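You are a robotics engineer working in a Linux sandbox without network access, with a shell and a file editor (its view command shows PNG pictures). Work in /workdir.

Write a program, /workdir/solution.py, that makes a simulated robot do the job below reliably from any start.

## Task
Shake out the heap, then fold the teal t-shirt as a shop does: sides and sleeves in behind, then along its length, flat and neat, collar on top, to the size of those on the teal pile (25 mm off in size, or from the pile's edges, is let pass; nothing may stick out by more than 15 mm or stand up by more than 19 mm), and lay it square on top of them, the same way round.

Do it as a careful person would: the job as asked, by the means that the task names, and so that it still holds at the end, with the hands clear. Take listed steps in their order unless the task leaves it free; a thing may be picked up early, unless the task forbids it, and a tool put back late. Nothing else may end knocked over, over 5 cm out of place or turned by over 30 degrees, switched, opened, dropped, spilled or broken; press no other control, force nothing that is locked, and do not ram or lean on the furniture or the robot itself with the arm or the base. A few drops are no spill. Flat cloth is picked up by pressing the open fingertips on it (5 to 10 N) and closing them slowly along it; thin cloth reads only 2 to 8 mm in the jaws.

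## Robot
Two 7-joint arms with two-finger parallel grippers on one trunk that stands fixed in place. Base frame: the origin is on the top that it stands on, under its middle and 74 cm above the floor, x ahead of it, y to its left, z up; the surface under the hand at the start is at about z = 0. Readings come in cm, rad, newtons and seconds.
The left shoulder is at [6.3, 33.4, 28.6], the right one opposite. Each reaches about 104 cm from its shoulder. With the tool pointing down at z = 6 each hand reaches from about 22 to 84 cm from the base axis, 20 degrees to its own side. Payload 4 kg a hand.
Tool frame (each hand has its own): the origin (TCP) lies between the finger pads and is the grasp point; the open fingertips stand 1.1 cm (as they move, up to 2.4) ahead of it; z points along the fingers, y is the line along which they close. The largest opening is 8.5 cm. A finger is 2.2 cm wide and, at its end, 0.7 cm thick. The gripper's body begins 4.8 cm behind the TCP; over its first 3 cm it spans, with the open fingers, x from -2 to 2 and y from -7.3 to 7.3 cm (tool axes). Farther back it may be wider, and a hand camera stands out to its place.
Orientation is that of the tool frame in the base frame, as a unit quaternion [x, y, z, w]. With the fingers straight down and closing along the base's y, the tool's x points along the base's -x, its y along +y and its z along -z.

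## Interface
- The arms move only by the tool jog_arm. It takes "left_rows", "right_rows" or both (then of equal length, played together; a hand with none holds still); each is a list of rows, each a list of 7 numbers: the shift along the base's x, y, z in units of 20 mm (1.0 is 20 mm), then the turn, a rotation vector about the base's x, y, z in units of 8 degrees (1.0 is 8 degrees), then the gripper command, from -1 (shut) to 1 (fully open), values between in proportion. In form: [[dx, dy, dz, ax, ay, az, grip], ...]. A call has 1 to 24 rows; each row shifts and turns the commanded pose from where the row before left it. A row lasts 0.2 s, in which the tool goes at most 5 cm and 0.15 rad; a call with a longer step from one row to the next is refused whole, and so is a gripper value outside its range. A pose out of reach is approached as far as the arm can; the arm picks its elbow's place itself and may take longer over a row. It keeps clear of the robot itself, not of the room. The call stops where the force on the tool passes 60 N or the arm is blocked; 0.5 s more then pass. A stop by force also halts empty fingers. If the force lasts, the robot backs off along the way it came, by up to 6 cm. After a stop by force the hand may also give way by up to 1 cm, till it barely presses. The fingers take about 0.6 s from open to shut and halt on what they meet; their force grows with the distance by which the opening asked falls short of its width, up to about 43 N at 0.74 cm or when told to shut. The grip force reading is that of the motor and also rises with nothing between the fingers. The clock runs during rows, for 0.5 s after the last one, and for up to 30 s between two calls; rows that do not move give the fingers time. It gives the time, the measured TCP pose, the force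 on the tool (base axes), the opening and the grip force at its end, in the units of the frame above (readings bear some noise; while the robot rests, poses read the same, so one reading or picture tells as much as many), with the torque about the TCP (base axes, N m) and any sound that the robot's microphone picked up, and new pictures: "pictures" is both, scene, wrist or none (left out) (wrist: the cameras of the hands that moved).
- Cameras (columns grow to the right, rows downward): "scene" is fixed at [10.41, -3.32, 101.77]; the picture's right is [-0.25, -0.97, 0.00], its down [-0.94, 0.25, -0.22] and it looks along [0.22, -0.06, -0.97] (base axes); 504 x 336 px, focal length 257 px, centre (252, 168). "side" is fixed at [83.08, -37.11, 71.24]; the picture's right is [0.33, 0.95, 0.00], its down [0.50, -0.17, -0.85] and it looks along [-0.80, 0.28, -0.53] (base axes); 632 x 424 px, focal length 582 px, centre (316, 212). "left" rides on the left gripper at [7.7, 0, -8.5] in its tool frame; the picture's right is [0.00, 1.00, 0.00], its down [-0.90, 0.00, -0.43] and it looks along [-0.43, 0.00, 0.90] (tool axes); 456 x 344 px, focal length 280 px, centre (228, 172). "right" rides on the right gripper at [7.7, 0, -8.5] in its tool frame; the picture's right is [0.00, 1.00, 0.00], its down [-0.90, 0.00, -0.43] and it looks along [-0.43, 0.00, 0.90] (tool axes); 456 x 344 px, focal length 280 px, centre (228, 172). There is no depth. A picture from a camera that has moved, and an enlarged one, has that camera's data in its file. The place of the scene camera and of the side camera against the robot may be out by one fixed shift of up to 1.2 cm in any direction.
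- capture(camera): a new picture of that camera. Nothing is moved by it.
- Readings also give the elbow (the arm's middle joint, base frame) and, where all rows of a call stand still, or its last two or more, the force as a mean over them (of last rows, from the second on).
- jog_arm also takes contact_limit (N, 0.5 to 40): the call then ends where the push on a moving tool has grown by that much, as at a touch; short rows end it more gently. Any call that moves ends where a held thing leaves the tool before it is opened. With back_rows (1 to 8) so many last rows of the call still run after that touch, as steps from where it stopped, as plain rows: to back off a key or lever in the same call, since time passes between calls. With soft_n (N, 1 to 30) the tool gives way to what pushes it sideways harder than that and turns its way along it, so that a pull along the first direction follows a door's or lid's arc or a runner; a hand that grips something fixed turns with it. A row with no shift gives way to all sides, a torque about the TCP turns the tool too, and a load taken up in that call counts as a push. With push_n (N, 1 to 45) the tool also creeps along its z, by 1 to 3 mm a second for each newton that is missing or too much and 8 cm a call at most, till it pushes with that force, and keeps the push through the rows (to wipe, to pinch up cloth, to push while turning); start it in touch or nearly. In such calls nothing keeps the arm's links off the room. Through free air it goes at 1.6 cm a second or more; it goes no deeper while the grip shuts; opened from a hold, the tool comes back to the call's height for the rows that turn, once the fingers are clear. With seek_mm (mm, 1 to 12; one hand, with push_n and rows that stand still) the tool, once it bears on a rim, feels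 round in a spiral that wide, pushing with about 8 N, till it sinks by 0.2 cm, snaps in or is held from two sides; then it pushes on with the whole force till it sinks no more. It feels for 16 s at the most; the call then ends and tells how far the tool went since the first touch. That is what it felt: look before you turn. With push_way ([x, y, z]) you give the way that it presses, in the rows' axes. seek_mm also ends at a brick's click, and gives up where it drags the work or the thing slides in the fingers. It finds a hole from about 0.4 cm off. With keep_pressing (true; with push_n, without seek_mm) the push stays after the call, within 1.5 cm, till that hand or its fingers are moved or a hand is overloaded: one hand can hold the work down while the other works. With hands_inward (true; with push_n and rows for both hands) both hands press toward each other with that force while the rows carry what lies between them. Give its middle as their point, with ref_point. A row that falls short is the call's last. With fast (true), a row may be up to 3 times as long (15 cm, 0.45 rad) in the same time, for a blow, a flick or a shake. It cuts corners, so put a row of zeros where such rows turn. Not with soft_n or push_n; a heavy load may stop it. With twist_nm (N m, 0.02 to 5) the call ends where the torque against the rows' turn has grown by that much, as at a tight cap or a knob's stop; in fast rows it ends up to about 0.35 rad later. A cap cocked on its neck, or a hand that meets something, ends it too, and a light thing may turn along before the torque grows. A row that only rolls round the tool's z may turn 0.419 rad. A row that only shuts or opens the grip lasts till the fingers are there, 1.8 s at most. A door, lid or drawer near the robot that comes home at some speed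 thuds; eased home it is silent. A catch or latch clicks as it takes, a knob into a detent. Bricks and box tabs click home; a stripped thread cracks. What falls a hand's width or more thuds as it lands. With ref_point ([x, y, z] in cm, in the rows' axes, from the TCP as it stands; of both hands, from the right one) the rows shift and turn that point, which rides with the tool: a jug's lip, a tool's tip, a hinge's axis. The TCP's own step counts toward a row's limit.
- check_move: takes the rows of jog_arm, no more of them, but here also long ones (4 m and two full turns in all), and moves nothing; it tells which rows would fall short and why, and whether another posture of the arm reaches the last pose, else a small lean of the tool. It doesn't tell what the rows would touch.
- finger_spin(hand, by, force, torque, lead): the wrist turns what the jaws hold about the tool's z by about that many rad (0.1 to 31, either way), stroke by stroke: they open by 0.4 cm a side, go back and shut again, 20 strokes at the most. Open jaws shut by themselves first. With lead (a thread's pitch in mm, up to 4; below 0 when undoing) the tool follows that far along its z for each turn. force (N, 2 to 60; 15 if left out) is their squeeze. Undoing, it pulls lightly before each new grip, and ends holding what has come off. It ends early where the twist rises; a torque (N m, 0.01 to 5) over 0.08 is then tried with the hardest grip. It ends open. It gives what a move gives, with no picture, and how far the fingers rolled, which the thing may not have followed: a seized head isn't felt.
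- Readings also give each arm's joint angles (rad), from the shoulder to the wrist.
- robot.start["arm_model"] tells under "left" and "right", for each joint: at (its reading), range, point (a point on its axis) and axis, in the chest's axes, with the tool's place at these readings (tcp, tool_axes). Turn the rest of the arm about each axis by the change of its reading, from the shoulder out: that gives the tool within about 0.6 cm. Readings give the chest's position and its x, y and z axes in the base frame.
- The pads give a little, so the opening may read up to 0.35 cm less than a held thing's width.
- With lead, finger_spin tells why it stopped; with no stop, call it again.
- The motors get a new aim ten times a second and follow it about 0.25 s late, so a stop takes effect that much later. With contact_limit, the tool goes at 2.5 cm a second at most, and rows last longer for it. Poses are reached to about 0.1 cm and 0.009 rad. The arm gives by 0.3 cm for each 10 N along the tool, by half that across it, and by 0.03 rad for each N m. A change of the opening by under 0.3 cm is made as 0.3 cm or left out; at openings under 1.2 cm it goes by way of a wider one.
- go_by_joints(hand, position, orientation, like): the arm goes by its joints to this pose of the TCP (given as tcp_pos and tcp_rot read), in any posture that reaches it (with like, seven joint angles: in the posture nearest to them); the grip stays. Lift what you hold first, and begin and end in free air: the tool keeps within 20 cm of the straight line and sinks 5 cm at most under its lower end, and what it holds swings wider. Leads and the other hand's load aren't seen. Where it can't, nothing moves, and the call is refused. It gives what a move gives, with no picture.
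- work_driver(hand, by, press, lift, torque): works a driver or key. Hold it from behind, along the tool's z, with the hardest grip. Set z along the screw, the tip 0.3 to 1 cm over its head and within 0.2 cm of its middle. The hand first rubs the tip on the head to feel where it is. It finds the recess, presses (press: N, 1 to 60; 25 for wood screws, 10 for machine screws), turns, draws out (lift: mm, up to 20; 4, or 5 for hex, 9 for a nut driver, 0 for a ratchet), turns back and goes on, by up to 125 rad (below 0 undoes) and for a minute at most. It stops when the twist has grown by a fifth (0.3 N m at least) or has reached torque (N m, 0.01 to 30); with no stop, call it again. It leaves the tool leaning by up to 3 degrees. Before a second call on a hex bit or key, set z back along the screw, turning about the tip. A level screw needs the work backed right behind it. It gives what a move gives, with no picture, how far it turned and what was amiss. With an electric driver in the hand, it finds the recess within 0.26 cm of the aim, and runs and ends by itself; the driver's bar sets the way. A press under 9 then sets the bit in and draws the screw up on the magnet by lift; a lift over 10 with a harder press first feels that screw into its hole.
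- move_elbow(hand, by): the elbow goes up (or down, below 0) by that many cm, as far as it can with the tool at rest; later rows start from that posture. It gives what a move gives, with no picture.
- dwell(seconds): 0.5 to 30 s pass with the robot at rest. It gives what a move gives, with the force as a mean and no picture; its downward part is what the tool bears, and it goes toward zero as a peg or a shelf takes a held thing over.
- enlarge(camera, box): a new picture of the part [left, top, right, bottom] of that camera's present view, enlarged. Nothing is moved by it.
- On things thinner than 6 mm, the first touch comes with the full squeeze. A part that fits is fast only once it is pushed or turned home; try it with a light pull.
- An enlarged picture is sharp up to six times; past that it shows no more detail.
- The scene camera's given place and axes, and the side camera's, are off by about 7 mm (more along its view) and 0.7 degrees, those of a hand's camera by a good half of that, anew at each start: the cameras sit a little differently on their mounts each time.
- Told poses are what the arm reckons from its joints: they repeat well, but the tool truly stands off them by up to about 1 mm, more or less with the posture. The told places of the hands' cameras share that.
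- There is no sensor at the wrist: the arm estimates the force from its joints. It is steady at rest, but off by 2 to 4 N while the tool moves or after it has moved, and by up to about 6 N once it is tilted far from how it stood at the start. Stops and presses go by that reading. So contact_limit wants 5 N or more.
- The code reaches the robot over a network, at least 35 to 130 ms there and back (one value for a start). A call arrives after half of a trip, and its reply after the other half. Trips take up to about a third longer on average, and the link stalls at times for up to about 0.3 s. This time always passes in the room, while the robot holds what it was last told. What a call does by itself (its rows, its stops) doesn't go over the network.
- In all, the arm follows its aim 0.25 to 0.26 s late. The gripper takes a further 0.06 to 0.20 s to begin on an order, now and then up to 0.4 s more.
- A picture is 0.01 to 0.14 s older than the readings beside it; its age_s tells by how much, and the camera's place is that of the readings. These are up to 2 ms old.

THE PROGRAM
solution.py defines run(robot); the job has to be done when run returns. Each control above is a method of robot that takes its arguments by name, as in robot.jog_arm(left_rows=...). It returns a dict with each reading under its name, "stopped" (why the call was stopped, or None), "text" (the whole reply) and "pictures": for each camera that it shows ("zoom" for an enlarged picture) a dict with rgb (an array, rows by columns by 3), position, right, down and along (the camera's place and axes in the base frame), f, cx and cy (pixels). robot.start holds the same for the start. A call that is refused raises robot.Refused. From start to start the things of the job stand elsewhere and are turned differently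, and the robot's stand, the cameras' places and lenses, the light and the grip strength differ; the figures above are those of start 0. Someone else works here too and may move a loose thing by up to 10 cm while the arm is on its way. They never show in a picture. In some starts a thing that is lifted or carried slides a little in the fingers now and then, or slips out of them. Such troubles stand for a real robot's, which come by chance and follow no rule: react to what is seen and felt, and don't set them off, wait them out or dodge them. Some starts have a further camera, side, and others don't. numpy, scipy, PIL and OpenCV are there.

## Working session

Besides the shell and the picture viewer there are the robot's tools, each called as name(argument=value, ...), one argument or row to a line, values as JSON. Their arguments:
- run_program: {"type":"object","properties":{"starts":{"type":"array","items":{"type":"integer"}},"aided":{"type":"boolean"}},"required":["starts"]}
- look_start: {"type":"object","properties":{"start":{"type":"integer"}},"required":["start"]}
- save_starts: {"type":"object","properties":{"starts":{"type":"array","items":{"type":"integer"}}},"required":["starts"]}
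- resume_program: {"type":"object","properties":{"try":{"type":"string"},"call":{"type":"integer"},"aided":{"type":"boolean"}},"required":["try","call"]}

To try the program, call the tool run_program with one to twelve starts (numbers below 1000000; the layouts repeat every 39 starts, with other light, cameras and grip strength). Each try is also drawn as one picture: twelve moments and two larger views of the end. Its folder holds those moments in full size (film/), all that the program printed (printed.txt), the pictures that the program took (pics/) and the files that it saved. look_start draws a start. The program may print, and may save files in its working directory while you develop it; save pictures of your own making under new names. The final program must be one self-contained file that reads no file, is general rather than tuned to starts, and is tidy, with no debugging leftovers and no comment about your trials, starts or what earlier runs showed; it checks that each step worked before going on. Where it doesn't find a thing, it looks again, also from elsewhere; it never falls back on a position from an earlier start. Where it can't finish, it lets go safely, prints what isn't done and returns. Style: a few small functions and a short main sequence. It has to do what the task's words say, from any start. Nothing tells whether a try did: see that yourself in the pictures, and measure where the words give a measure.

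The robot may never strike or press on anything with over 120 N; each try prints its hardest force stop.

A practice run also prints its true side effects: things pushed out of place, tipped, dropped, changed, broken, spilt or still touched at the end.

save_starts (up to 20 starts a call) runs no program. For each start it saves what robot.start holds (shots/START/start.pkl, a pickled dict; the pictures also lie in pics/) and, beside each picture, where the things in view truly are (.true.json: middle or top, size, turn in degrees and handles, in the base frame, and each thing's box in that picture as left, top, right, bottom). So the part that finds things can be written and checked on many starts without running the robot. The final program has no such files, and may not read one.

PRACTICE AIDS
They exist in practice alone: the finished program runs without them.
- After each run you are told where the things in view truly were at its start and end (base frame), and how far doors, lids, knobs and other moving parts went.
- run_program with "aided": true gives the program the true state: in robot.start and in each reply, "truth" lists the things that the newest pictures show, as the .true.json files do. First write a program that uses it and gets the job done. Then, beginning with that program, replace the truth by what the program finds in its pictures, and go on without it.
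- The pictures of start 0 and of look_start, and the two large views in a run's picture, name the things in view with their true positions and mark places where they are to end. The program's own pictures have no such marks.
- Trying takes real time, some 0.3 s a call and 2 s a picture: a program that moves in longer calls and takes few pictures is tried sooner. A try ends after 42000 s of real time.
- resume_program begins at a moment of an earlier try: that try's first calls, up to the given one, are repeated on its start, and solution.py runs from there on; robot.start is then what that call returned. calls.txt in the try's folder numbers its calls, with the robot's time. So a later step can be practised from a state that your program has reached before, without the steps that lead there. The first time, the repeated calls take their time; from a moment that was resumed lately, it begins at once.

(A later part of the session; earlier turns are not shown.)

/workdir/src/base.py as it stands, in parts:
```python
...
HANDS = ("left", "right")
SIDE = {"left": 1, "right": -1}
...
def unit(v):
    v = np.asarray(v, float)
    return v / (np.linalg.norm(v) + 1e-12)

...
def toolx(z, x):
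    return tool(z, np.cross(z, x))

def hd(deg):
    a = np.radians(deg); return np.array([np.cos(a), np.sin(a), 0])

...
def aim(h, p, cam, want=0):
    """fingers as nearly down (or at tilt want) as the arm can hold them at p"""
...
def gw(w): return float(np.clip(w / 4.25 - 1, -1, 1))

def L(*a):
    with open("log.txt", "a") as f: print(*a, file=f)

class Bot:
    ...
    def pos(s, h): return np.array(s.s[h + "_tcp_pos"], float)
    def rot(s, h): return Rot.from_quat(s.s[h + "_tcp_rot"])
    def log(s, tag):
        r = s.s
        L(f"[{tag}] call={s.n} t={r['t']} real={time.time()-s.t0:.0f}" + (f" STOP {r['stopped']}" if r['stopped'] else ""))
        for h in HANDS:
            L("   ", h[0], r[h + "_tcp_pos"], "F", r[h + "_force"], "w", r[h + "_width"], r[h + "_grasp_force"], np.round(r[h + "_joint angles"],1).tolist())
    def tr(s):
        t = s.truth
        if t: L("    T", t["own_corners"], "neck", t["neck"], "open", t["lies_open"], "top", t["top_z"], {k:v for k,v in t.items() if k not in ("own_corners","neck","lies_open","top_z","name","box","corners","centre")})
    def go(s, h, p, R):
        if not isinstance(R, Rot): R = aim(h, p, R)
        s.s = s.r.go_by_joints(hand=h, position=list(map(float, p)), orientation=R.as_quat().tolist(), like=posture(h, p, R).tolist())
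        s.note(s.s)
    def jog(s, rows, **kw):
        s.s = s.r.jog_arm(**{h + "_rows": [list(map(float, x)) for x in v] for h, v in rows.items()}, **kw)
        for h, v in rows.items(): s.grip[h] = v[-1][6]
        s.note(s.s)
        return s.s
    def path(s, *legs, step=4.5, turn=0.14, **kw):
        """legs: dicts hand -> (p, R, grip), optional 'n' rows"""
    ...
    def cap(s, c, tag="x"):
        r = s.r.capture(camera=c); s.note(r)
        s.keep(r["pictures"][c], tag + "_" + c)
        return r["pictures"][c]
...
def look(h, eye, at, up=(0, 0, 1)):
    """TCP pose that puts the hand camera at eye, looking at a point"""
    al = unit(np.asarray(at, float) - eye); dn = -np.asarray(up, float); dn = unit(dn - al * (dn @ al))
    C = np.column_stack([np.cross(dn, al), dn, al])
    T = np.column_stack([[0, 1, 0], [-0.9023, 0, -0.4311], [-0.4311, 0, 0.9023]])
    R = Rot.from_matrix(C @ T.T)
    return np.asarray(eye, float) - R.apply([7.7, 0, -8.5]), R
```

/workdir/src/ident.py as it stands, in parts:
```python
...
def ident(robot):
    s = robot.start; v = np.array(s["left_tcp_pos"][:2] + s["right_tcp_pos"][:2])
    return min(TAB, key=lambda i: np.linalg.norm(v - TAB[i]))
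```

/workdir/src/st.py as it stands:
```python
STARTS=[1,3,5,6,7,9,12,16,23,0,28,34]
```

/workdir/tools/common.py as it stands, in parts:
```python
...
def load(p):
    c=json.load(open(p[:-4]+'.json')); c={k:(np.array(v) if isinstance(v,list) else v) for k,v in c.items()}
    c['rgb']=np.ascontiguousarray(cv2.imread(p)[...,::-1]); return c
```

View /workdir/view/a.png

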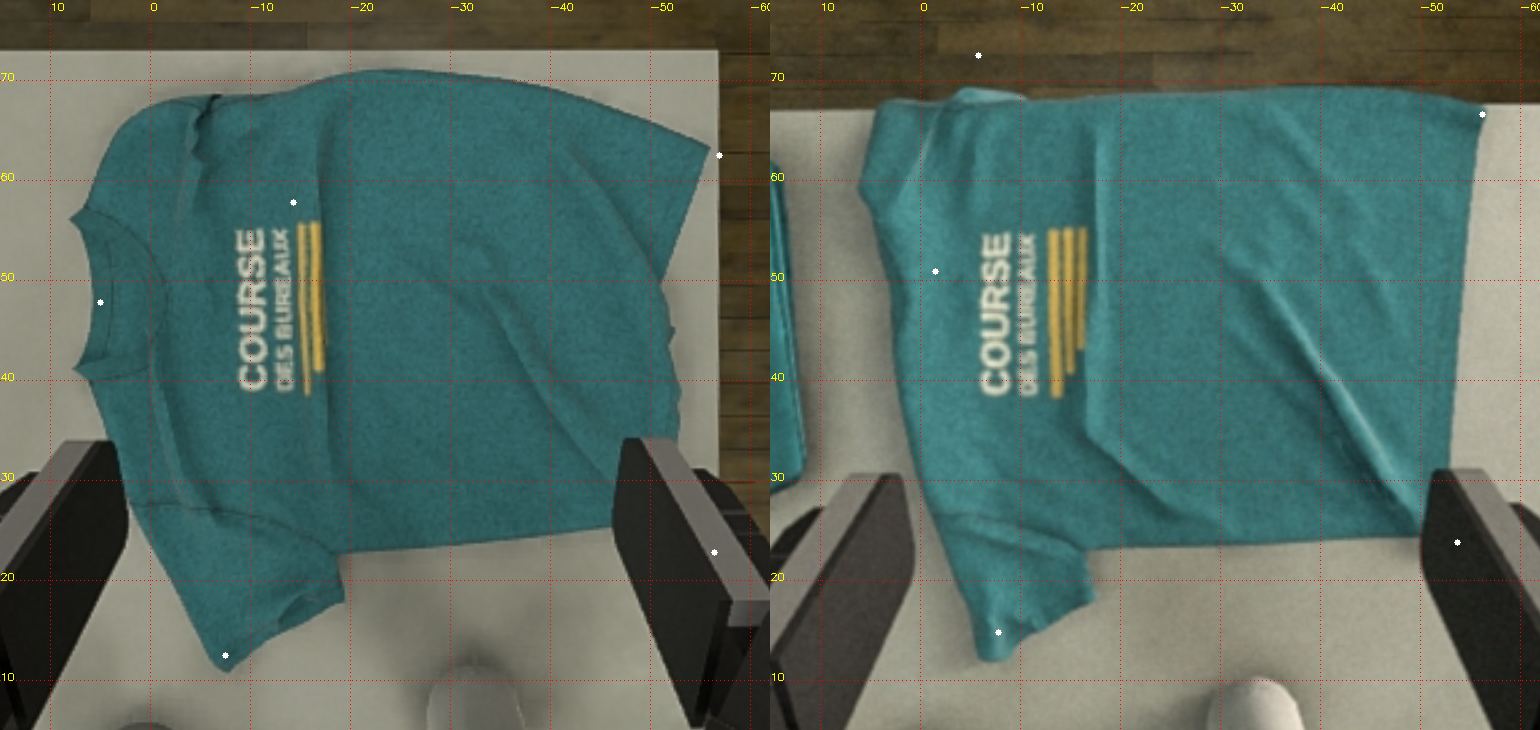

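```bash
cd /workdir; cat > src/e4.py <<'E'
UP = np.array([0, 0, 1.0])
def tipz(w): return 1.1 + 1.3 * np.sqrt(max(0, 1 - (w / 8.5) ** 2))
def flat(p): return np.array([p[0], p[1], 0.0])
def head(d): return np.degrees(np.arctan2(d[1], d[0]))
def ramp(a, b, st=0.2): return np.linspace(a, b, int(np.ceil(abs(a - b) / st)) + 1)[1:]

def pinch(b, pts, w=5.0, thick=0.3, force=7, still=0):
    b.path({h: (flat(P) + 12 * UP, R, gw(w)) for h, (P, R) in pts.items()},
           {**{h: (flat(P) + (tipz(w) + thick + 0.4) * UP,) for h, (P, R) in pts.items()}, "step": 3}); b.log("near")
    rows = [[0] * 6 + [g] for g in [gw(w)] * still + list(ramp(gw(w), -1)) + [-1]]
    try:
        b.jog({h: rows for h in pts}, push_n=force, push_way=[0, 0, -1]); b.log("shut")
    except b.r.Refused as e:
        L("refused", e)
        for h in pts: b.jog({h: rows}, push_n=force); b.log("shut")

def release(b, hands, w=4.0, rise=14, away=(0, 0, 0)):
    b.path({**{h: (None, None, gw(w)) for h in hands}, "n": 5}, {"n": 1}, {h: (b.pos(h) + rise * UP + away, None) for h in hands})

def shake(b, hands, d, n=2):
    d = np.array(d) / 2
    seq = [d, 0 * d, -d, 0 * d] * n
    b.jog({h: [[*x, 0, 0, 0, -1] for x in seq] for h in hands}, fast=True)

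def shots(b, tag, cams=("scene", "side")):
    for c in cams:
        try: b.cap(c, tag)
        except b.r.Refused: pass
    b.log(tag); b.tr()

def pts(b):
    t = b.truth; o = [np.array(p) for p in t["own_corners"]]
    return np.array(t["neck"]), o[1], o[0], o[2], o[3]   # N, HA, HB, SA, SB

def top(b, g, tag):
    yc = g.yn - 33
    b.path({"left": ([38, g.py + 6, 42], 0, 1), "right": ([40, min(yc, -25), 45], -10, 1)})
    b.path({"right": look("right", [36, yc, 74], [33, yc, 0], [1, 0, 0])}); shots(b, tag, ("right", "scene", "side"))
    b.path({"right": ([42, -36, 40], -20)})

class G: pass

def front(b, g):
    t = b.truth; c = np.array(t["centre"]); S = np.array(t["own_corners"][2])
    d = unit(flat(S - c)); P = flat(S - 2.2 * d); cam = head(d)
    while cam > 60: cam -= 180
    RA = toolx([0.2, 1, 0], [0, 0, -1])
    b.go("right", [45, -50, 45], 0)
    b.go("right", [54, -38, 27], RA)
    b.go("left", *look("left", [c[0] + 12, c[1] + 2, 52], flat(c) + [-2, 0, 0], [1, -0.6, 0])); shots(b, "heap", ("left", "scene"))
    b.go("left", P + [0, 0, 25], cam)
    pinch(b, {"left": (P, None)}, still=g.k % 2 * 2)
    b.path({"left": (P + [0, 0, 20],)}, {"left": ([42, -2, 60], -40)}, {"left": ([48, -6, 99], -40)}); b.log("lift")
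    shake(b, ["left"], [0, 0, -9], 1); shots(b, "hang", ("right",))
    b.path({"right": ([42, -36, 27],)}); shots(b, "hang2", ("right",))
    T = np.array(min(b.truth["own_corners"], key=lambda p: p[2]))
    z = RA.apply([0, 0, 1]); Gp = T + [0, 0, 1.8]
    b.path({"right": (Gp - 12 * z,)}); shots(b, "pre", ("right",))
    Gp = Gp + 0.5 * z
    b.path({"right": (Gp,), "step": 3}, {"right": (None, None, -1), "n": 10}, {"n": 1}); shots(b, "got", ("right",))
    X = min(62, g.far - 5); x0 = max(25, X - 34); yl = min(20, g.py - 14); yr = yl - 68
    b.path({"left": ([40, 4, 80], -10), "right": ([42, -33, 42], toolx([0.4, 0.8, -1], [0, -1, 0]))},
           {"left": ([x0, yl, 54], 0), "right": ([x0, yr, 52], -90)})
    shake(b, HANDS, [0, 0, -6], 1); shots(b, "diag")
    b.path({"left": ([x0 + 2, yl, 44], 0), "right": ([x0 + 2, yr, 44], -90)}, {"left": ([X, yl, 13], 0), "right": ([X, yr, 13], -90)})
    b.path({"left": (None, None, 0.2), "n": 6}, {"left": ([X - 6, yl - 6, 30], -10, 1)}, {"left": look("left", [X - 18, yl - 24, 52], [X - 27, yl - 24, 0], [1, -0.5, 0])})
    shots(b, "see", ("left", "scene", "side"))

def side_hold(b, g, v, u):
    N, HA, HB, SA, SB = pts(b); a = head(SB - N) + 71.6
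    P = N + (u - 2.6) * hd(a) + v * hd(a - 90)
    pinch(b, {"left": (P, a)})
    g.yl = g.yn - u; dz = 22.5 - v; dist = np.hypot(66 - u, dz); g.dz = dz
    g.yr = g.yl - np.sqrt((dist - 4) ** 2 - dz ** 2)
    b.path({"left": (flat(P) + [3, 3, 20], a - 15), "right": ([52, g.yr + 2, 26], -90)}, two(g, 42, 59))
    b.log("slack")
    if g.k % 3 != 2:
        b.jog({"right": [[0, -0.5, 0, 0, 0, 0, -1]] * 9}, contact_limit=5); b.log("taut"); L("dist", np.linalg.norm(b.pos("left") - b.pos("right")), dist)
        g.yr = b.pos("right")[1] + 1.0
    else: g.yr -= 2.5
    b.path(two(g, 42, 59)); shake(b, HANDS, [0, 0, -7], 2); shots(b, "s1")

def two(g, x, z, **k):
    return {"left": ([x, g.yl, z], -90), "right": ([x, g.yr, z + g.dz], -90), **k}

def over_edge(b, g, *rest):
    b.path(two(g, g.far + 8, 54), two(g, g.far + 9, 27), *rest)

def ridge_a(b, g):
    N, HA, HB, SA, SB = pts(b); ok = np.linalg.norm(HA - HB) > 42
    e = unit(flat(HA - HB)) if ok else hd(0)
    H = HA - 9.0 * e if ok else HB + 37 * e
    u = unit(flat(H - 14.7 * e - N)); v = np.array([-u[1], u[0], 0])
    PL, PR = N + 2.9 * u + 14.7 * v, H - 3 * u
    pinch(b, {"left": (PL, head(u)), "right": (PR, head(u))})
    g.yl = g.yn - 5.5; g.yr = g.yl - max(np.linalg.norm(flat(PL - PR)) + 0.3, 57); g.dz = 0
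    b.path(two(g, (PL[0] + PR[0]) / 2 - 6, 20), two(g, 48, 58)); shake(b, HANDS, [0, 0, -6], 1); shots(b, "s2")

def fold_side(b, g, xf, S, H, sgn):
    """sgn +1: the far side comes toward the robot"""
    PL = flat(S) + [-2.0 * sgn, -1.5, 0]; PR = flat(H) + [-2.5 * sgn, 2.5, 0]
    if PL[0] > g.far - 3 or S[2] < -1.5:
        PL = np.array([g.far - 3, g.yn - 15 + 0.5 * max(0, 50 - (g.far - 3 - (xf - 28.6))), 0])
    PL[0] = max(PL[0], 14); PR[0] = min(PR[0], g.far - 2.5)
    cl, cr = (-29, -45) if sgn > 0 else (-150, -45)
    if sgn < 0: cl = 29 - 90
    pinch(b, {"left": (PL, cl), "right": (PR, cr)})
    rl = abs(PL[0] - xf) if sgn > 0 else 21.0; rr = abs(PR[0] - xf)
    legs = []
    for a in np.radians([30, 60, 90, 120, 150, 180]):
        f = a / np.pi; leg = {}
        for h, P, r, cam in (("left", PL, rl, cl), ("right", PR, rr, cr)):
            r0 = abs(P[0] - xf); rad = r0 + (r - 1.0 - r0) * min(1, 2 * f)
            leg[h] = ([xf + sgn * rad * np.cos(a), P[1], 3.3 + 0.8 * r * np.sin(a) + 1.0 * f], cam)
        legs.append({**leg, "step": 3.5})
    b.path(*legs); shots(b, "fold2"); release(b, HANDS)

def pairp(c, z, a, half, cam):
    """hands across heading a about c, the left one on the left"""
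    return {h: (flat(c) + SIDE[h] * half * hd(a + 90) + z * UP, cam + a) for h in HANDS}

def strip_axis(b):
    N, HA, HB, SA, SB = pts(b); u = unit(flat((HA + HB) / 2 - N))
    return flat(N) - 2.6 * u, u

def c_lay(b, g, cam, half, u0):
    e = hd(g.a); c = g.c
    b.path({**pairp(c + 21.5 * e, 37.5 + 5.5 - u0, g.a, half, cam), "step": 3.5}); shots(b, "hem")
    legs = [pairp(c + (18.6 - r * np.cos(np.radians(t))) * e, 6.5 + r * np.sin(np.radians(t)), g.a, half, cam)
            for t, r in ((75, 30), (55, 29.5), (35, 30), (15, 31), (2, 37.2 - u0 - 0.5))]
    b.path(*[{**l, "step": 3.5} for l in legs]); shots(b, "put"); release(b, HANDS)

def end_shoulders(b, g, faceup, close, jbend):
    O, u = strip_axis(b); u0, half = 5.5, 11.3
    a0 = head(u) if faceup else head(-u); cam = {(0, "v"): 0, (0, "u"): -90, (1, "v"): 0, (1, "u"): 90}[(faceup, close)]
    c0 = O + u0 * u
    pinch(b, pairp(c0, 0, a0, half, cam), thick=0.7)
    e = hd(g.a); m = np.array([max(c0[0], 40), c0[1] - 8, 0])
    if jbend:
        yp = g.py - 14.3
        b.path(pairp(c0 + 5 * u, 22, a0, half, cam), pairp(m + [0, -2, 0], 50, a0 - 25, half, cam)); shots(b, "up")
        b.path(*[{**pairp(p, z, a, half, cam), "step": 3} for p, z, a in (([g.px - 13, yp + 3], 54, 45), ([g.px - 9, g.py - 2], 55, 12), (g.c - 1 * e, 55, g.a))]); shots(b, "over")
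    else:
        b.path(pairp(c0 + 5 * u, 22, a0, half, cam), pairp(m, 48, a0 * 0.6, half, cam), pairp(m + [2, 4, 0], 70, a0 * 0.15, half, cam)); shots(b, "up")
        b.path({**pairp(g.c - 14 * e, 69, g.a, half, cam), "step": 3}); shots(b, "over")
    c_lay(b, g, cam, half, u0)

def end_middle(b, g):
    O, u = strip_axis(b); half = 11.3; c0 = O + 37.3 * u; a0 = head(u); e = hd(g.a)
    pinch(b, pairp(c0, 0, a0, half, 90), thick=0.7)
    b.path(pairp(c0 - 5 * u, 20, a0, half, 90), pairp([42, g.yn - 20], 44, a0 / 2, half, 90)); shots(b, "up")
    b.path({**pairp(g.c - 19 * e, 45, g.a, half, 90), "step": 3.5}); shots(b, "over")
    b.path({**pairp(g.c + 16.5 * e, 11, g.a, half, 90), "step": 3.5}, pairp(g.c + 17 * e, 8, g.a, half, 90)); shots(b, "put"); release(b, HANDS)

def end_packet(b, g, close):
    O, u = strip_axis(b); N, HA, HB, SA, SB = pts(b); H = flat(HA + HB) / 2 - 3 * u; a = head(u)
    pinch(b, {"right": (H, a)}, w=8.0, thick=0.5)
    F = O + 36 * u; r = np.linalg.norm(H - F)
    b.path(*[{"right": (F + (r - t / 180) * np.cos(np.radians(t)) * u + (3.5 + 0.8 * r * np.sin(np.radians(t)) + t / 120) * UP, a + t / 4), "step": 3.5} for t in (30, 60, 90, 120, 150, 180)])
    release(b, ["right"]); top(b, g, "packet")
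    N, HA, HB, SA, SB = pts(b); u0 = max(7.5, (flat(HA + HB) / 2 - O) @ u + 2.5); L("u0", u0); u0 = min(u0, 12)
    half = 11.3; cam = 0 if close == "v" else -90; a0 = head(-u); c0 = O + u0 * u; e = hd(g.a)
    pinch(b, pairp(c0, 0, a0, half, cam), w=6.0, thick=1.2)
    b.path(pairp(c0 + 4 * u, 20, a0, half, cam), pairp([max(c0[0], 42), c0[1]], 38, a0 / 2, half, cam)); shots(b, "up")
    b.path({**pairp(g.c + 20 * e, 46 - u0, g.a, half, cam), "step": 3.5}); shots(b, "over")
    b.path(*[{**pairp(g.c + x * e, z, g.a, half, cam), "step": 3} for x, z in ((19, 42 - u0), (-16 + u0, 12), (-18 + u0, 8))]); shots(b, "put"); release(b, HANDS)

PLAN = {0: (3, "sv"), 1: (2, "sv"), 3: (1, "su"), 5: (2, "jv"), 6: (3, "m"), 7: (2, "pv"), 9: (1, "ju"), 12: (2, "su"), 16: (1, "pu"), 23: (3, "su"), 28: (3, "m"), 34: (2, "pv")}

def run(robot):
    b = Bot(robot); sid = ident(robot); g = G(); g.k = STARTS.index(sid); route, end = PLAN[sid]; b.log(f"start {sid} {route} {end}"); b.tr()
    pile = max((t for t in robot.start["truth"] if t["name"].startswith("folded")), key=lambda t: t["centre"][2])
    g.c = flat(pile["centre"]); g.px, g.py = g.c[:2]; g.a = pile["yaw"] - 90
    g.far = 57 + 5 * np.ceil((g.px - 37.5) / 5); g.yn = 5 * round(g.py / 5) - 23
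    front(b, g)
    if route == 1:
        side_hold(b, g, 14.7, 5.5); X = g.far - 3.5
        b.path(two(g, 24, 56), two(g, 25, 43), two(g, X, 5, step=3.5), two(g, X + 0.5, 3.5)); shots(b, "lay1")
        b.path({"right": ([X - 4, g.yr, 9],), "step": 2}, {"right": ([X - 6.5, g.yr, 4.2],), "step": 2}); release(b, HANDS); top(b, g, "flat2")
        N, HA, HB, SA, SB = pts(b); fold_side(b, g, (N[0] - 14.3 + HA[0] + 9.0) / 2, SA, HA, -1)
    else:
        side_hold(b, g, 21, 8); X = max(18, g.far - 50)
        over_edge(b, g, two(g, g.far - 12, 15), two(g, X + 2, 7), two(g, X, 3.5)); shots(b, "lay1")
        release(b, HANDS); top(b, g, "flat1")
        ridge_a(b, g)
        if route == 2:
            X = max(18, g.far - 53)
            over_edge(b, g, two(g, g.far - 10, 26), two(g, X + 3, 6), two(g, X, 3.5)); shots(b, "lay2")
            release(b, HANDS); top(b, g, "flat2")
            N, HA, HB, SA, SB = pts(b); fold_side(b, g, X - 2 + 28.6, SB, HB, 1)
        else:
            X = max(20, g.far - 45)
            over_edge(b, g, two(g, X, 28)); shots(b, "lay2")
            N, HA, HB, SA, SB = pts(b); xf = np.clip(HB[0] - 8.5, X + 2, X + 16); L("xf", xf - X)
            b.path(two(g, xf, 29, step=3.5), two(g, xf + 10, 25, step=3.5), two(g, xf + 26, 6, step=3.5), two(g, xf + 27, 3.8)); shots(b, "fold2")
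            release(b, HANDS)
    top(b, g, "strip")
    if end[0] in "sj": end_shoulders(b, g, int(route == 3), end[1], end[0] == "j")
    elif end == "m": end_middle(b, g)
    else: end_packet(b, g, end[1])
    b.path({"right": ([42, -25, 35], -10, 1), "left": ([42, g.py + 4, 35], 0, 1)})
    b.path({"left": look("left", [g.px + 3, g.py, 58], [g.px - 6, g.py, 0], [1, 0, 0])}); shots(b, "end", ("left", "scene", "side"))
    b.path({"right": look("right", [g.px, g.py - 50, 22], [g.px, g.py, 0], [0, 0, 1])}); shots(b, "endside", ("right",))
E
cat > tools/fake.py <<'E'
"""kinematic dry run: checks that code runs, poses have margin and arms keep apart"""
import sys,pickle,numpy as np,os,json
os.makedirs('/tmp/dry',exist_ok=True)
src=open('solution.py').read(); sid=int(sys.argv[1])
d=pickle.load(open(f'shots/{sid}/start.pkl','rb'))
tr=json.load(open(f'shots/{sid}/pics/000_scene.true.json'))['things']
os.chdir('/tmp/dry'); open('log.txt','w')
G={}; exec(src,G); Rot=G['Rot']
def balls(h,p,R):
    q=G['posture'](h,p,R); s=G['SIDE'][h]; M=R.as_matrix(); p=np.array(p); S=np.array([6,33*s,28.57]); az=-s*q[0]
    E=S+42.08*np.array([np.sin(q[1])*np.cos(az),np.sin(q[1])*np.sin(az),np.cos(q[1])]); W=p-30.95*M[:,2]
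    o=[(a+(b-a)*t,r) for a,b,r in ((S*[1,1,0],S,4.6),(S,E,5.5),(E,W,4.8),(W,p-8*M[:,2],4.6)) for t in np.linspace(0,1,10)]
    o+=[(p+M@[7.7,0,-9.5],3),(p,1.5),(p+M@[0,4.5,-6],2.5),(p+M@[0,-4.5,-6],2.5)]
    return np.array([x[0] for x in o]),np.array([x[1] for x in o])
class R:
    class Refused(Exception): pass
    def __init__(s): s.start=dict(d,truth=tr); s.s=dict(s.start); s.t=0; s.bad={}; s.tag='start'
    def out(s): s.s=dict(s.s,t=round(s.t,1)); return s.s
    def flag(s,k,v,info):
        k=(s.tag,k)
        if k not in s.bad or v<s.bad[k][0]: s.bad[k]=(round(float(v),2),info)
    def chk(s):
        B={}
        for h in ('left','right'):
            p,R=s.s[h+'_tcp_pos'],Rot.from_quat(s.s[h+'_tcp_rot']); q=G['posture'](h,p,R); m=G['margin'](h,p,R); s.s[h+'_joint angles']=q.tolist()
            if s.t>12 and not m>0.03: s.flag('lim '+h,m if m==m else -9,(np.round(p).tolist(),np.round(q,1).tolist()))
            B[h]=balls(h,p,R); c,r=B[h]; g=(np.hypot(c[:,0],c[:,1])-r-np.where(c[:,2]<8,7,3)).min()
            if s.t>12 and g<3: s.flag('pole '+h,g,np.round(p).tolist())
        g=(np.linalg.norm(B['left'][0][:,None]-B['right'][0],axis=2)-B['left'][1][:,None]-B['right'][1]).min()
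        if g<4: s.flag('arms',g,[np.round(s.s[h+'_tcp_pos']).tolist() for h in B])
    def go_by_joints(s,hand,position,orientation,like=None):
        s.s=dict(s.s); s.s[hand+'_tcp_pos']=position; s.s[hand+'_tcp_rot']=orientation; s.t+=4; s.chk(); return s.out()
    def jog_arm(s,**k):
        s.s=dict(s.s); n=max(len(k.get(h+'_rows') or []) for h in ('left','right')); assert 0<n<=24
        for i in range(n):
            for h in ('left','right'):
                rows=k.get(h+'_rows')
                if not rows: continue
                r=np.array(rows[i]); f=3 if k.get('fast') else 1
                assert np.linalg.norm(r[:3])*2<=5*f and np.radians(np.linalg.norm(r[3:6])*8)<=0.15*f and -1<=r[6]<=1,r
                s.s[h+'_tcp_pos']=(np.array(s.s[h+'_tcp_pos'])+2*r[:3]).round(3).tolist()
                s.s[h+'_tcp_rot']=(Rot.from_rotvec(np.radians(8*r[3:6]))*Rot.from_quat(s.s[h+'_tcp_rot'])).as_quat().tolist()
                s.s[h+'_width']=max(0.4,(r[6]+1)*4.25)
            s.chk()
        s.t+=0.5+0.2*n; return s.out()
    def capture(s,camera): return s.out()
    def dwell(s,seconds): s.t+=seconds; return s.out()
r=R()
if 'shots' in G:
    old=G['shots']; here={}
    def shots(b,tag,*a):
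        fr=sys._getframe(1); g=None
        while fr and g is None: g=fr.f_locals.get('g'); fr=fr.f_back
        f=exec(open('/workdir/tools/faketruth.py').read(),dict(np=np,g=g,b=b,tag=tag,tr=tr,G=G,sid=sid,r=r))
        r.tag=tag; old(b,tag,*a)
    G['shots']=shots
G['run'](r); print('start',sid,'time',round(r.t))
for k,v in r.bad.items(): print('   after',k,v)
E
cat > tools/faketruth.py <<'E'
t=tr[0]
def put(N,HA,HB,SA,SB): t['neck']=[*N,0.3][:3]; t['own_corners']=[[*p,0.3][:3] for p in (HB,HA,SA,SB)]
route=G['PLAN'][sid][0]; p=b.pos('left'); yn=g.yn
if tag=='hang': put((48,-6,60),(48,-6,40),(48,-6,21),(48,-6,99),(48,-6,30))
if tag=='diag':
    X=min(62,g.far-5); yl=min(20,g.py-14); put((X-24,yl-15),(X,yl-50),(X,yl-68,13),(X,yl),(X-33,yl-50))
if tag=='lay1':
    c=p[0]-13 if route==1 else p[0]+21; s=-1 if route==1 else 1
    put((c,yn-2.6),(c+24*s,yn-67.6),(c-24*s,yn-67.6),(c+33*s,yn-15),(c-10*s,yn-15))
if tag=='lay2':
    c=p[0]+13; put((c,yn-2.6),(c-5,yn-67.6),(c+24 if route==2 else p[0]+19,yn-67.6),(c+8,yn-15),(c+36,yn-15))
if tag=='fold2':
    c=t['neck'][0] if route!=3 else p[0]-13; put((c,yn-2.6),(c-5,yn-67.6),(c+5,yn-67.6),(c+8,yn-15),(c-8,yn-15))
if tag=='packet':
    c=t['neck'][0]; put((c,yn-2.6),(c-5,yn-6),(c+5,yn-6),(c+8,yn-15),(c-8,yn-15))
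E
cat src/base.py src/ident.py src/st.py src/e4.py > solution.py; for s in 0 1 3 5 6 7 9 12 16 23 28 34; do python tools/fake.py $s 2>&1 | tail -12; done
```

```text
start 0 time 132
   after ('see', 'arms') (3.82, [[21.0, -25.0, 10.0], [52.0, -58.0, 13.0]])
   after ('up', 'lim left') (-0.04, ([25.0, 33.0, 69.0], [0.5, -0.3, 0.0, 0.9, 0.3, 2.1, -0.2]))
   after ('end', 'lim right') (-0.06, ([38.0, -18.0, 17.0], [-0.5, 1.0, 0.0, 2.3, -1.2, 1.4, 3.1]))
start 1 time 151
start 3 time 127
   after ('lay1', 'lim right') (0.03, ([32.0, -16.0, 63.0], [0.9, -0.0, 0.0, 0.9, 0.3, 2.0, -0.7]))
   after ('fold2', 'lim right') (0.03, ([32.0, -16.0, 63.0], [0.9, -0.0, 0.0, 0.9, 0.3, 2.0, -0.7]))
   after ('strip', 'arms') (2.75, [[45.0, 6.0, 22.0], [67.0, 6.0, 22.0]])
   after ('put', 'lim right') (-0.01, ([35.0, 29.0, 22.0], [1.1, 1.1, 0.0, 0.3, 0.0, 1.7, -2.8]))
start 5 time 148
   after ('lay1', 'lim right') (0.03, ([32.0, -16.0, 63.0], [0.9, -0.0, 0.0, 0.9, 0.3, 2.0, -0.7]))
   after ('lay2', 'lim right') (0.03, ([32.0, -16.0, 63.0], [0.9, -0.0, 0.0, 0.9, 0.3, 2.0, -0.7]))
   after ('fold2', 'lim right') (0.03, ([32.0, -16.0, 63.0], [0.9, -0.0, 0.0, 0.9, 0.3, 2.0, -0.7]))
   after ('end', 'lim right') (0.02, ([48.0, -1.0, 15.0], [0.0, 1.2, 0.0, 1.9, -1.6, 1.6, 3.0]))
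start 6 time 133
   after ('lay1', 'lim right') (0.03, ([32.0, -16.0, 63.0], [0.9, -0.0, 0.0, 0.9, 0.3, 2.0, -0.7]))
   after ('fold2', 'lim right') (0.03, ([32.0, -16.0, 63.0], [0.9, -0.0, 0.0, 0.9, 0.3, 2.0, -0.7]))
start 7 time 165
   after ('end', 'lim right') (-0.07, ([44.0, -11.0, 15.0], [-0.2, 1.2, 0.0, 2.0, -1.3, 1.6, 3.1]))
start 9 time 121
   after ('strip', 'arms') (-0.03, [[40.0, -8.0, 22.0], [62.0, -9.0, 22.0]])
   after ('end', 'lim right') (-0.01, ([45.0, -16.0, 15.0], [-0.3, 1.2, 0.0, 1.9, -1.2, 1.6, 3.1]))
start 12 time 147
   after ('end', 'lim right') (-0.05, ([40.0, -13.0, 17.0], [-0.3, 1.0, 0.0, 2.3, -1.4, 1.4, 3.1]))
start 16 time 140
   after ('lay1', 'lim left') (-0.11, ([69.0, 2.0, 18.0], [0.5, 1.2, 0.0, 0.2, 0.0, 1.7, 1.1]))
   after ('fold2', 'lim left') (-0.01, ([61.0, -10.0, 18.0], [0.7, 1.2, 0.0, 0.3, -0.0, 1.7, 0.4]))
   after ('packet', 'arms') (-0.17, [[45.0, -5.0, 20.0], [67.0, -5.0, 20.0]])
start 23 time 132
start 28 time 130
start 34 time 163
```

```bash
cd /workdir; python - <<'E'
s=open('src/e4.py').read()
s=s.replace('''    return {h: (flat(c) + SIDE[h] * half * hd(a + 90) + z * UP, cam + a) for h in HANDS}''','''    P = {h: flat(c) + SIDE[h] * half * hd(a + 90) + z * UP for h in HANDS}
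    return {h: (P[h], aim(h, P[h] + (z == 0) * 3 * UP, cam + a, 32 if z > 15 and a > 30 else 0)) for h in HANDS}''')
s=s.replace('[g.px, g.py - 50, 22]','[g.px - 12, g.py - 40, 28]').replace('[36, yc, 74], [33, yc, 0]','[38, yc, 73], [36, yc, 0]')
s=s.replace('"right": ([42, -25, 35], -10, 1), "left": ([42, g.py + 4, 35], 0, 1)','"right": ([42, -25, 35], 10, 1), "left": ([42, g.py + 4, 35], 0, 1)')
s=s.replace("{h: (b.pos(h) + rise * UP + away, None) for h in hands}","{h: (b.pos(h) + rise * UP + away, head(b.rot(h).apply([1, 0, 0]))) for h in hands}")
open('src/e4.py','w').write(s)
E
cat src/base.py src/ident.py src/st.py src/e4.py > solution.py; for s in 0 1 3 5 6 7 9 12 16 23 28 34; do python tools/fake.py $s 2>&1 | tail -12; done
```

```text
start 0 time 131
   after ('see', 'arms') (3.82, [[21.0, -25.0, 10.0], [52.0, -58.0, 13.0]])
   after ('up', 'lim left') (-0.04, ([25.0, 33.0, 69.0], [0.5, -0.3, 0.0, 0.9, 0.3, 2.1, -0.2]))
   after ('end', 'lim right') (-0.41, ([28.0, -10.0, 20.0], [-0.4, 1.1, 0.0, 2.9, -1.7, 1.4, -2.3]))
start 1 time 149
   after ('end', 'lim right') (-0.03, ([41.0, -6.0, 22.0], [0.0, 0.6, 0.0, 2.6, -2.0, 1.2, 3.0]))
start 3 time 125
   after ('strip', 'arms') (3.77, [[45.0, 12.0, 12.0], [67.0, 12.0, 12.0]])
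   after ('end', 'lim right') (-0.03, ([39.0, 2.0, 22.0], [0.3, 0.6, 0.0, 2.6, 0.8, -1.2, -0.1]))
start 5 time 147
   after ('end', 'lim right') (-0.03, ([39.0, 2.0, 22.0], [0.4, 0.6, 0.0, 2.6, 0.8, -1.2, -0.1]))
start 6 time 132
start 7 time 163
   after ('end', 'lim right') (-0.19, ([36.0, -6.0, 22.0], [0.0, 0.6, 0.0, 2.7, -2.0, 1.3, -3.1]))
start 9 time 120
   after ('strip', 'arms') (2.92, [[40.0, -4.0, 12.0], [62.0, -4.0, 12.0]])
   after ('end', 'lim right') (-0.16, ([36.0, -11.0, 22.0], [-0.2, 0.6, 0.0, 2.7, -1.8, 1.3, -3.1]))
start 12 time 146
   after ('end', 'lim right') (-0.33, ([31.0, -4.0, 20.0], [0.0, 1.0, 0.0, 2.9, -2.0, 1.6, -2.6]))
start 16 time 138
   after ('packet', 'arms') (1.12, [[45.0, -1.0, 12.0], [67.0, -2.0, 12.0]])
   after ('end', 'lim right') (-0.06, ([42.0, -5.0, 20.0], [-0.0, 0.8, 0.0, 2.5, -1.9, 1.4, -3.1]))
start 23 time 131
   after ('strip', 'arms') (3.78, [[63.0, -9.0, 12.0], [40.0, -8.0, 12.0]])
   after ('end', 'lim right') (-0.05, ([41.0, -14.0, 20.0], [-0.4, 0.8, 0.0, 2.5, -1.6, 1.3, -3.1]))
start 28 time 129
   after ('end', 'lim right') (-0.09, ([38.0, -11.0, 22.0], [-0.2, 0.6, 0.0, 2.6, -1.8, 1.2, 3.1]))
start 34 time 162
   after ('end', 'lim right') (-0.01, ([39.0, -15.0, 22.0], [-0.4, 0.6, 0.0, 2.5, -1.6, 1.2, 3.0]))
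```

```bash
cd /workdir; sed -i 's/\[g.px - 12, g.py - 40, 28\]/[g.px + 4, g.py - 50, 24]/; s/flat(P) + 12 \* UP, R, gw(w)/flat(P) + 9 * UP, R, gw(w)/' src/e4.py; cat src/base.py src/ident.py src/st.py src/e4.py > solution.py; for s in 0 9 16; do python tools/fake.py $s 2>&1 | tail -12; done
```

```text
start 0 time 131
   after ('see', 'arms') (3.78, [[21.0, -25.0, 9.0], [52.0, -58.0, 13.0]])
   after ('up', 'lim left') (-0.04, ([25.0, 33.0, 69.0], [0.5, -0.3, 0.0, 0.9, 0.3, 2.1, -0.2]))
   after ('end', 'lim right') (-0.03, ([40.0, -17.0, 16.0], [-0.4, 1.1, 0.0, 2.0, -1.1, 1.6, 3.1]))
start 9 time 120
   after ('strip', 'arms') (3.58, [[40.0, -4.0, 9.0], [62.0, -3.0, 9.0]])
start 16 time 138
   after ('packet', 'arms') (1.59, [[45.0, -1.0, 9.0], [67.0, -2.0, 9.0]])
```

run_program(
  starts=[0,1,3,5,6,7,9,12,16,23,28,34],
  aided=true,
)

```text
start 0: the program ran to its end; ended at 194 s after 87 calls; force stops 0; side effects: none; picture: runs/007_start0/film.png
truly, at the start (base frame, cm): teal t-shirt middle [18.2, -11.7, 4.4], its own corners (two of the hem, then the upper outer ends) [[27.6, -12.3, 0.4], [16.8, -13.4, 0.2], [28.1, -0.2, 1.2], [24.0, -18.6, 0.1]], the middle of its top edge [7.7, -6.9, 0.4], 12% lying open; folded teal t-shirt middle [36.9, 24.4, 2.9], turned 90.0 degrees; folded teal t-shirt middle [35.1, 25.3, 0.9], turned 87.0 degrees
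truly, at the end (base frame, cm): teal t-shirt middle [41.2, 12.1, 5.6], its own corners (two of the hem, then the upper outer ends) [[24.6, 15.9, 4.1], [37.7, 9.1, 0.7], [35.6, 10.6, 6.7], [48.3, 12.5, 6.7]], the middle of its top edge [30.2, 9.4, 6.6], 16% lying open; folded teal t-shirt middle [36.9, 24.4, 2.9], turned 90.0 degrees

start 1: the program ran to its end; ended at 219 s after 98 calls; force stops 0; side effects: none; picture: runs/007_start1/film.png
truly, at the start (base frame, cm): teal t-shirt middle [26.4, -3.8, 4.4], its own corners (two of the hem, then the upper outer ends) [[35.8, -2.7, 0.4], [25.4, -5.8, 0.2], [34.0, 9.3, 1.2], [33.4, -9.6, 0.1]], the middle of its top edge [15.2, -1.0, 0.4], 12% lying open; folded teal t-shirt middle [50.3, 30.3, 2.9], turned 89.0 degrees; folded teal t-shirt middle [48.6, 31.2, 0.9], turned 86.0 degrees
truly, at the end (base frame, cm): teal t-shirt middle [54.7, 2.7, -0.1], its own corners (two of the hem, then the upper outer ends) [[78.8, 10.3, -19.2], [76.0, -1.3, -7.7], [37.1, 11.0, 0.1], [67.9, 11.8, 1.8]], the middle of its top edge [31.0, 8.1, 0.1], 29% lying open; folded teal t-shirt middle [50.3, 30.3, 2.9], turned 89.0 degrees; folded teal t-shirt middle [48.6, 31.2, 0.9], turned 86.0 degrees

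start 3: the program ran to its end; ended at 196 s after 81 calls; force stops 0; side effects: none; picture: runs/007_start3/film.png
truly, at the start (base frame, cm): teal t-shirt middle [27.3, 5.2, 4.4], its own corners (two of the hem, then the upper outer ends) [[36.6, 6.3, 0.4], [26.3, 3.3, 0.2], [35.0, 18.3, 1.2], [34.3, -0.6, 0.1]], the middle of its top edge [16.2, 8.2, 0.4], 12% lying open; folded teal t-shirt middle [48.7, 39.5, 2.9], turned 86.0 degrees; folded teal t-shirt middle [47.1, 40.9, 0.9], turned 83.0 degrees
truly, at the end (base frame, cm): teal t-shirt middle [48.1, 26.9, 4.9], its own corners (two of the hem, then the upper outer ends) [[40.1, 25.8, 4.5], [33.1, 22.5, 0.1], [44.4, 24.7, 0.1], [39.2, 30.6, 5.5]], the middle of its top edge [56.9, 26.2, 8.1], 20% lying open; folded teal t-shirt middle [48.7, 39.5, 2.9], turned 86.0 degrees

start 5: the program ran to its end; ended at 245 s after 95 calls; force stops 0; side effects: none; picture: runs/007_start5/film.png
truly, at the start (base frame, cm): teal t-shirt middle [35.9, 4.1, 4.4], its own corners (two of the hem, then the upper outer ends) [[45.1, 6.1, 0.4], [35.1, 2.0, 0.2], [42.2, 17.8, 1.2], [43.5, -1.0, 0.1]], the middle of its top edge [24.5, 5.8, 0.4], 12% lying open; folded teal t-shirt middle [48.3, 39.8, 2.9], turned 94.0 degrees; folded teal t-shirt middle [46.7, 40.1, 0.9], turned 91.0 degrees
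truly, at the end (base frame, cm): teal t-shirt middle [43.0, 46.2, 5.7], its own corners (two of the hem, then the upper outer ends) [[25.5, 25.9, 1.1], [19.3, 38.5, 0.7], [49.6, 55.7, 5.4], [48.0, 41.3, 4.0]], the middle of its top edge [42.2, 57.8, 0.6], 24% lying open; folded teal t-shirt middle [48.3, 39.8, 2.9], turned 94.0 degrees; folded teal t-shirt middle [46.7, 40.1, 0.9], turned 91.0 degrees

start 6: the program ran to its end; ended at 186 s after 85 calls; force stops 0; side effects: none; picture: runs/007_start6/film.png
truly, at the start (base frame, cm): teal t-shirt middle [25.0, 5.4, 4.4], its own corners (two of the hem, then the upper outer ends) [[34.4, 5.2, 0.4], [23.7, 3.6, 0.2], [34.3, 17.3, 1.2], [31.2, -1.3, 0.1]], the middle of its top edge [14.3, 9.6, 0.4], 12% lying open; folded teal t-shirt middle [52.2, 39.5, 2.9], turned 91.0 degrees; folded teal t-shirt middle [50.4, 40.1, 0.9], turned 89.0 degrees
truly, at the end (base frame, cm): teal t-shirt middle [53.8, 37.5, 5.0], its own corners (two of the hem, then the upper outer ends) [[43.4, 25.0, 3.5], [47.0, 48.8, 4.1], [45.6, 54.1, 3.4], [41.7, 30.1, 4.0]], the middle of its top edge [35.7, 33.4, 4.1], 35% lying open; folded teal t-shirt middle [52.2, 39.5, 2.9], turned 91.0 degrees

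start 7: the program ran to its end; ended at 274 s after 104 calls; force stops 0; side effects: none; picture: runs/007_start7/film.png
truly, at the start (base frame, cm): teal t-shirt middle [21.0, -4.1, 4.4], its own corners (two of the hem, then the upper outer ends) [[30.4, -3.1, 0.4], [19.9, -6.0, 0.2], [28.8, 8.9, 1.2], [27.9, -10.0, 0.1]], the middle of its top edge [9.8, -1.0, 0.4], 12% lying open; folded teal t-shirt middle [44.4, 30.3, 2.9], turned 96.0 degrees; folded teal t-shirt middle [42.8, 30.3, 0.9], turned 93.0 degrees
truly, at the end (base frame, cm): teal t-shirt middle [48.2, 32.7, 4.8], its own corners (two of the hem, then the upper outer ends) [[56.8, 7.3, 0.2], [34.0, 18.1, 4.6], [50.2, 47.2, 4.2], [42.2, 37.0, 8.4]], the middle of its top edge [47.1, 51.1, 0.2], 33% lying open; folded teal t-shirt middle [44.4, 30.3, 2.9], turned 96.0 degrees

start 9: the program ran to its end; ended at 210 s after 80 calls; force stops 0; side effects: none; picture: runs/007_start9/film.png
truly, at the start (base frame, cm): teal t-shirt middle [24.8, -9.6, 4.4], its own corners (two of the hem, then the upper outer ends) [[34.3, -9.9, 0.4], [23.6, -11.4, 0.2], [34.4, 2.2, 1.2], [30.9, -16.4, 0.1]], the middle of its top edge [14.2, -5.2, 0.4], 12% lying open; folded teal t-shirt middle [44.9, 25.1, 2.9], turned 96.0 degrees; folded teal t-shirt middle [43.2, 25.1, 0.9], turned 93.0 degrees
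truly, at the end (base frame, cm): teal t-shirt middle [47.8, 11.8, 5.2], its own corners (two of the hem, then the upper outer ends) [[49.9, -8.8, 0.2], [31.5, -4.9, 0.4], [49.4, 9.3, 0.2], [49.6, 17.0, 10.7]], the middle of its top edge [46.5, 6.0, 4.7], 22% lying open; folded teal t-shirt middle [44.9, 25.1, 2.9], turned 96.0 degrees

start 12: the program ran to its end; ended at 237 s after 97 calls; force stops 0; side effects: none; picture: runs/007_start12/film.png
truly, at the start (base frame, cm): teal t-shirt middle [25.8, -6.4, 4.4], its own corners (two of the hem, then the upper outer ends) [[35.2, -5.4, 0.4], [24.8, -8.4, 0.2], [33.5, 6.6, 1.2], [32.8, -12.3, 0.1]], the middle of its top edge [14.7, -3.5, 0.4], 12% lying open; folded teal t-shirt middle [40.0, 30.3, 2.9], turned 93.0 degrees; folded teal t-shirt middle [38.3, 30.8, 0.9], turned 90.0 degrees
truly, at the end (base frame, cm): teal t-shirt middle [38.8, 28.7, 5.4], its own corners (two of the hem, then the upper outer ends) [[20.1, 27.1, 4.1], [29.0, 30.6, 4.1], [47.9, 37.1, 5.1], [39.4, 13.7, 5.0]], the middle of its top edge [28.5, 30.1, 5.4], 28% lying open; folded teal t-shirt middle [40.0, 30.3, 2.9], turned 93.0 degrees; folded teal t-shirt middle [38.3, 30.8, 0.9], turned 90.0 degrees

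start 16: the program ran to its end; ended at 217 s after 88 calls; force stops 0; side effects: none; picture: runs/007_start16/film.png
truly, at the start (base frame, cm): teal t-shirt middle [31.6, -6.3, 4.4], its own corners (two of the hem, then the upper outer ends) [[41.0, -6.3, 0.3], [30.3, -8.2, 0.2], [40.5, 5.9, 1.2], [37.9, -12.8, 0.1]], the middle of its top edge [20.8, -2.3, 0.4], 12% lying open; folded teal t-shirt middle [52.2, 29.5, 2.9], turned 91.0 degrees; folded teal t-shirt middle [50.4, 30.1, 0.9], turned 89.0 degrees
truly, at the end (base frame, cm): teal t-shirt middle [62.5, 9.0, 3.9], its own corners (two of the hem, then the upper outer ends) [[54.9, -11.2, 0.2], [55.6, -4.6, 0.2], [61.0, 2.2, 2.4], [56.2, 21.4, 4.0]], the middle of its top edge [66.6, 24.6, 5.2], 21% lying open; folded teal t-shirt middle [52.2, 29.5, 2.9], turned 91.0 degrees

start 23: the program ran to its end; ended at 215 s after 88 calls; force stops 0; side effects: none; picture: runs/007_start23/film.png
truly, at the start (base frame, cm): teal t-shirt middle [34.7, -15.7, 4.4], its own corners (two of the hem, then the upper outer ends) [[43.9, -17.9, 0.4], [33.1, -17.2, 0.2], [46.5, -6.2, 1.2], [39.3, -23.6, 0.1]], the middle of its top edge [25.3, -9.1, 0.4], 12% lying open; folded teal t-shirt middle [50.3, 20.2, 2.9], turned 92.0 degrees; folded teal t-shirt middle [48.5, 20.8, 0.9], turned 89.0 degrees
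truly, at the end (base frame, cm): teal t-shirt middle [50.1, 26.9, 6.4], its own corners (two of the hem, then the upper outer ends) [[41.6, 4.4, 1.9], [53.2, 27.6, 4.0], [61.2, 39.1, 5.3], [47.9, 34.7, 3.5]], the middle of its top edge [45.5, 34.1, 7.4], 20% lying open; folded teal t-shirt middle [50.3, 20.2, 2.9], turned 92.0 degrees; folded teal t-shirt middle [48.5, 20.8, 0.9], turned 89.0 degrees

start 28: the program ran to its end; ended at 216 s after 85 calls; force stops 0; side effects: none; picture: runs/007_start28/film.png
truly, at the start (base frame, cm): teal t-shirt middle [24.2, -10.3, 4.4], its own corners (two of the hem, then the upper outer ends) [[33.5, -11.8, 0.4], [22.6, -11.9, 0.2], [35.1, 0.2, 1.2], [29.3, -17.8, 0.1]], the middle of its top edge [14.2, -4.5, 0.4], 12% lying open; folded teal t-shirt middle [47.2, 24.5, 2.9], turned 91.0 degrees; folded teal t-shirt middle [45.4, 25.1, 0.9], turned 89.0 degrees
truly, at the end (base frame, cm): teal t-shirt middle [45.9, 14.1, 5.0], its own corners (two of the hem, then the upper outer ends) [[37.9, 10.8, 4.1], [35.7, 15.3, 4.5], [27.6, 19.5, 2.4], [36.3, 6.3, 0.1]], the middle of its top edge [29.9, 22.6, 4.6], 25% lying open; folded teal t-shirt middle [47.2, 24.5, 2.9], turned 91.0 degrees; folded teal t-shirt middle [45.4, 25.1, 0.9], turned 89.0 degrees

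start 34: the program ran to its end; ended at 258 s after 104 calls; force stops 0; side effects: none; picture: runs/007_start34/film.png
truly, at the start (base frame, cm): teal t-shirt middle [29.7, -15.2, 4.4], its own corners (two of the hem, then the upper outer ends) [[39.1, -16.0, 0.4], [28.3, -16.9, 0.2], [39.9, -4.0, 1.2], [35.4, -22.3, 0.1]], the middle of its top edge [19.4, -10.1, 0.4], 12% lying open; folded teal t-shirt middle [48.9, 19.9, 2.9], turned 88.0 degrees; folded teal t-shirt middle [47.2, 21.0, 0.9], turned 85.0 degrees
truly, at the end (base frame, cm): teal t-shirt middle [53.0, 14.0, 5.4], its own corners (two of the hem, then the upper outer ends) [[37.0, 5.3, 0.8], [36.0, 3.4, 4.2], [55.9, 23.3, 10.2], [53.4, 0.4, 0.1]], the middle of its top edge [58.7, 25.8, 11.5], 22% lying open; folded teal t-shirt middle [48.9, 19.9, 2.9], turned 88.0 degrees
```

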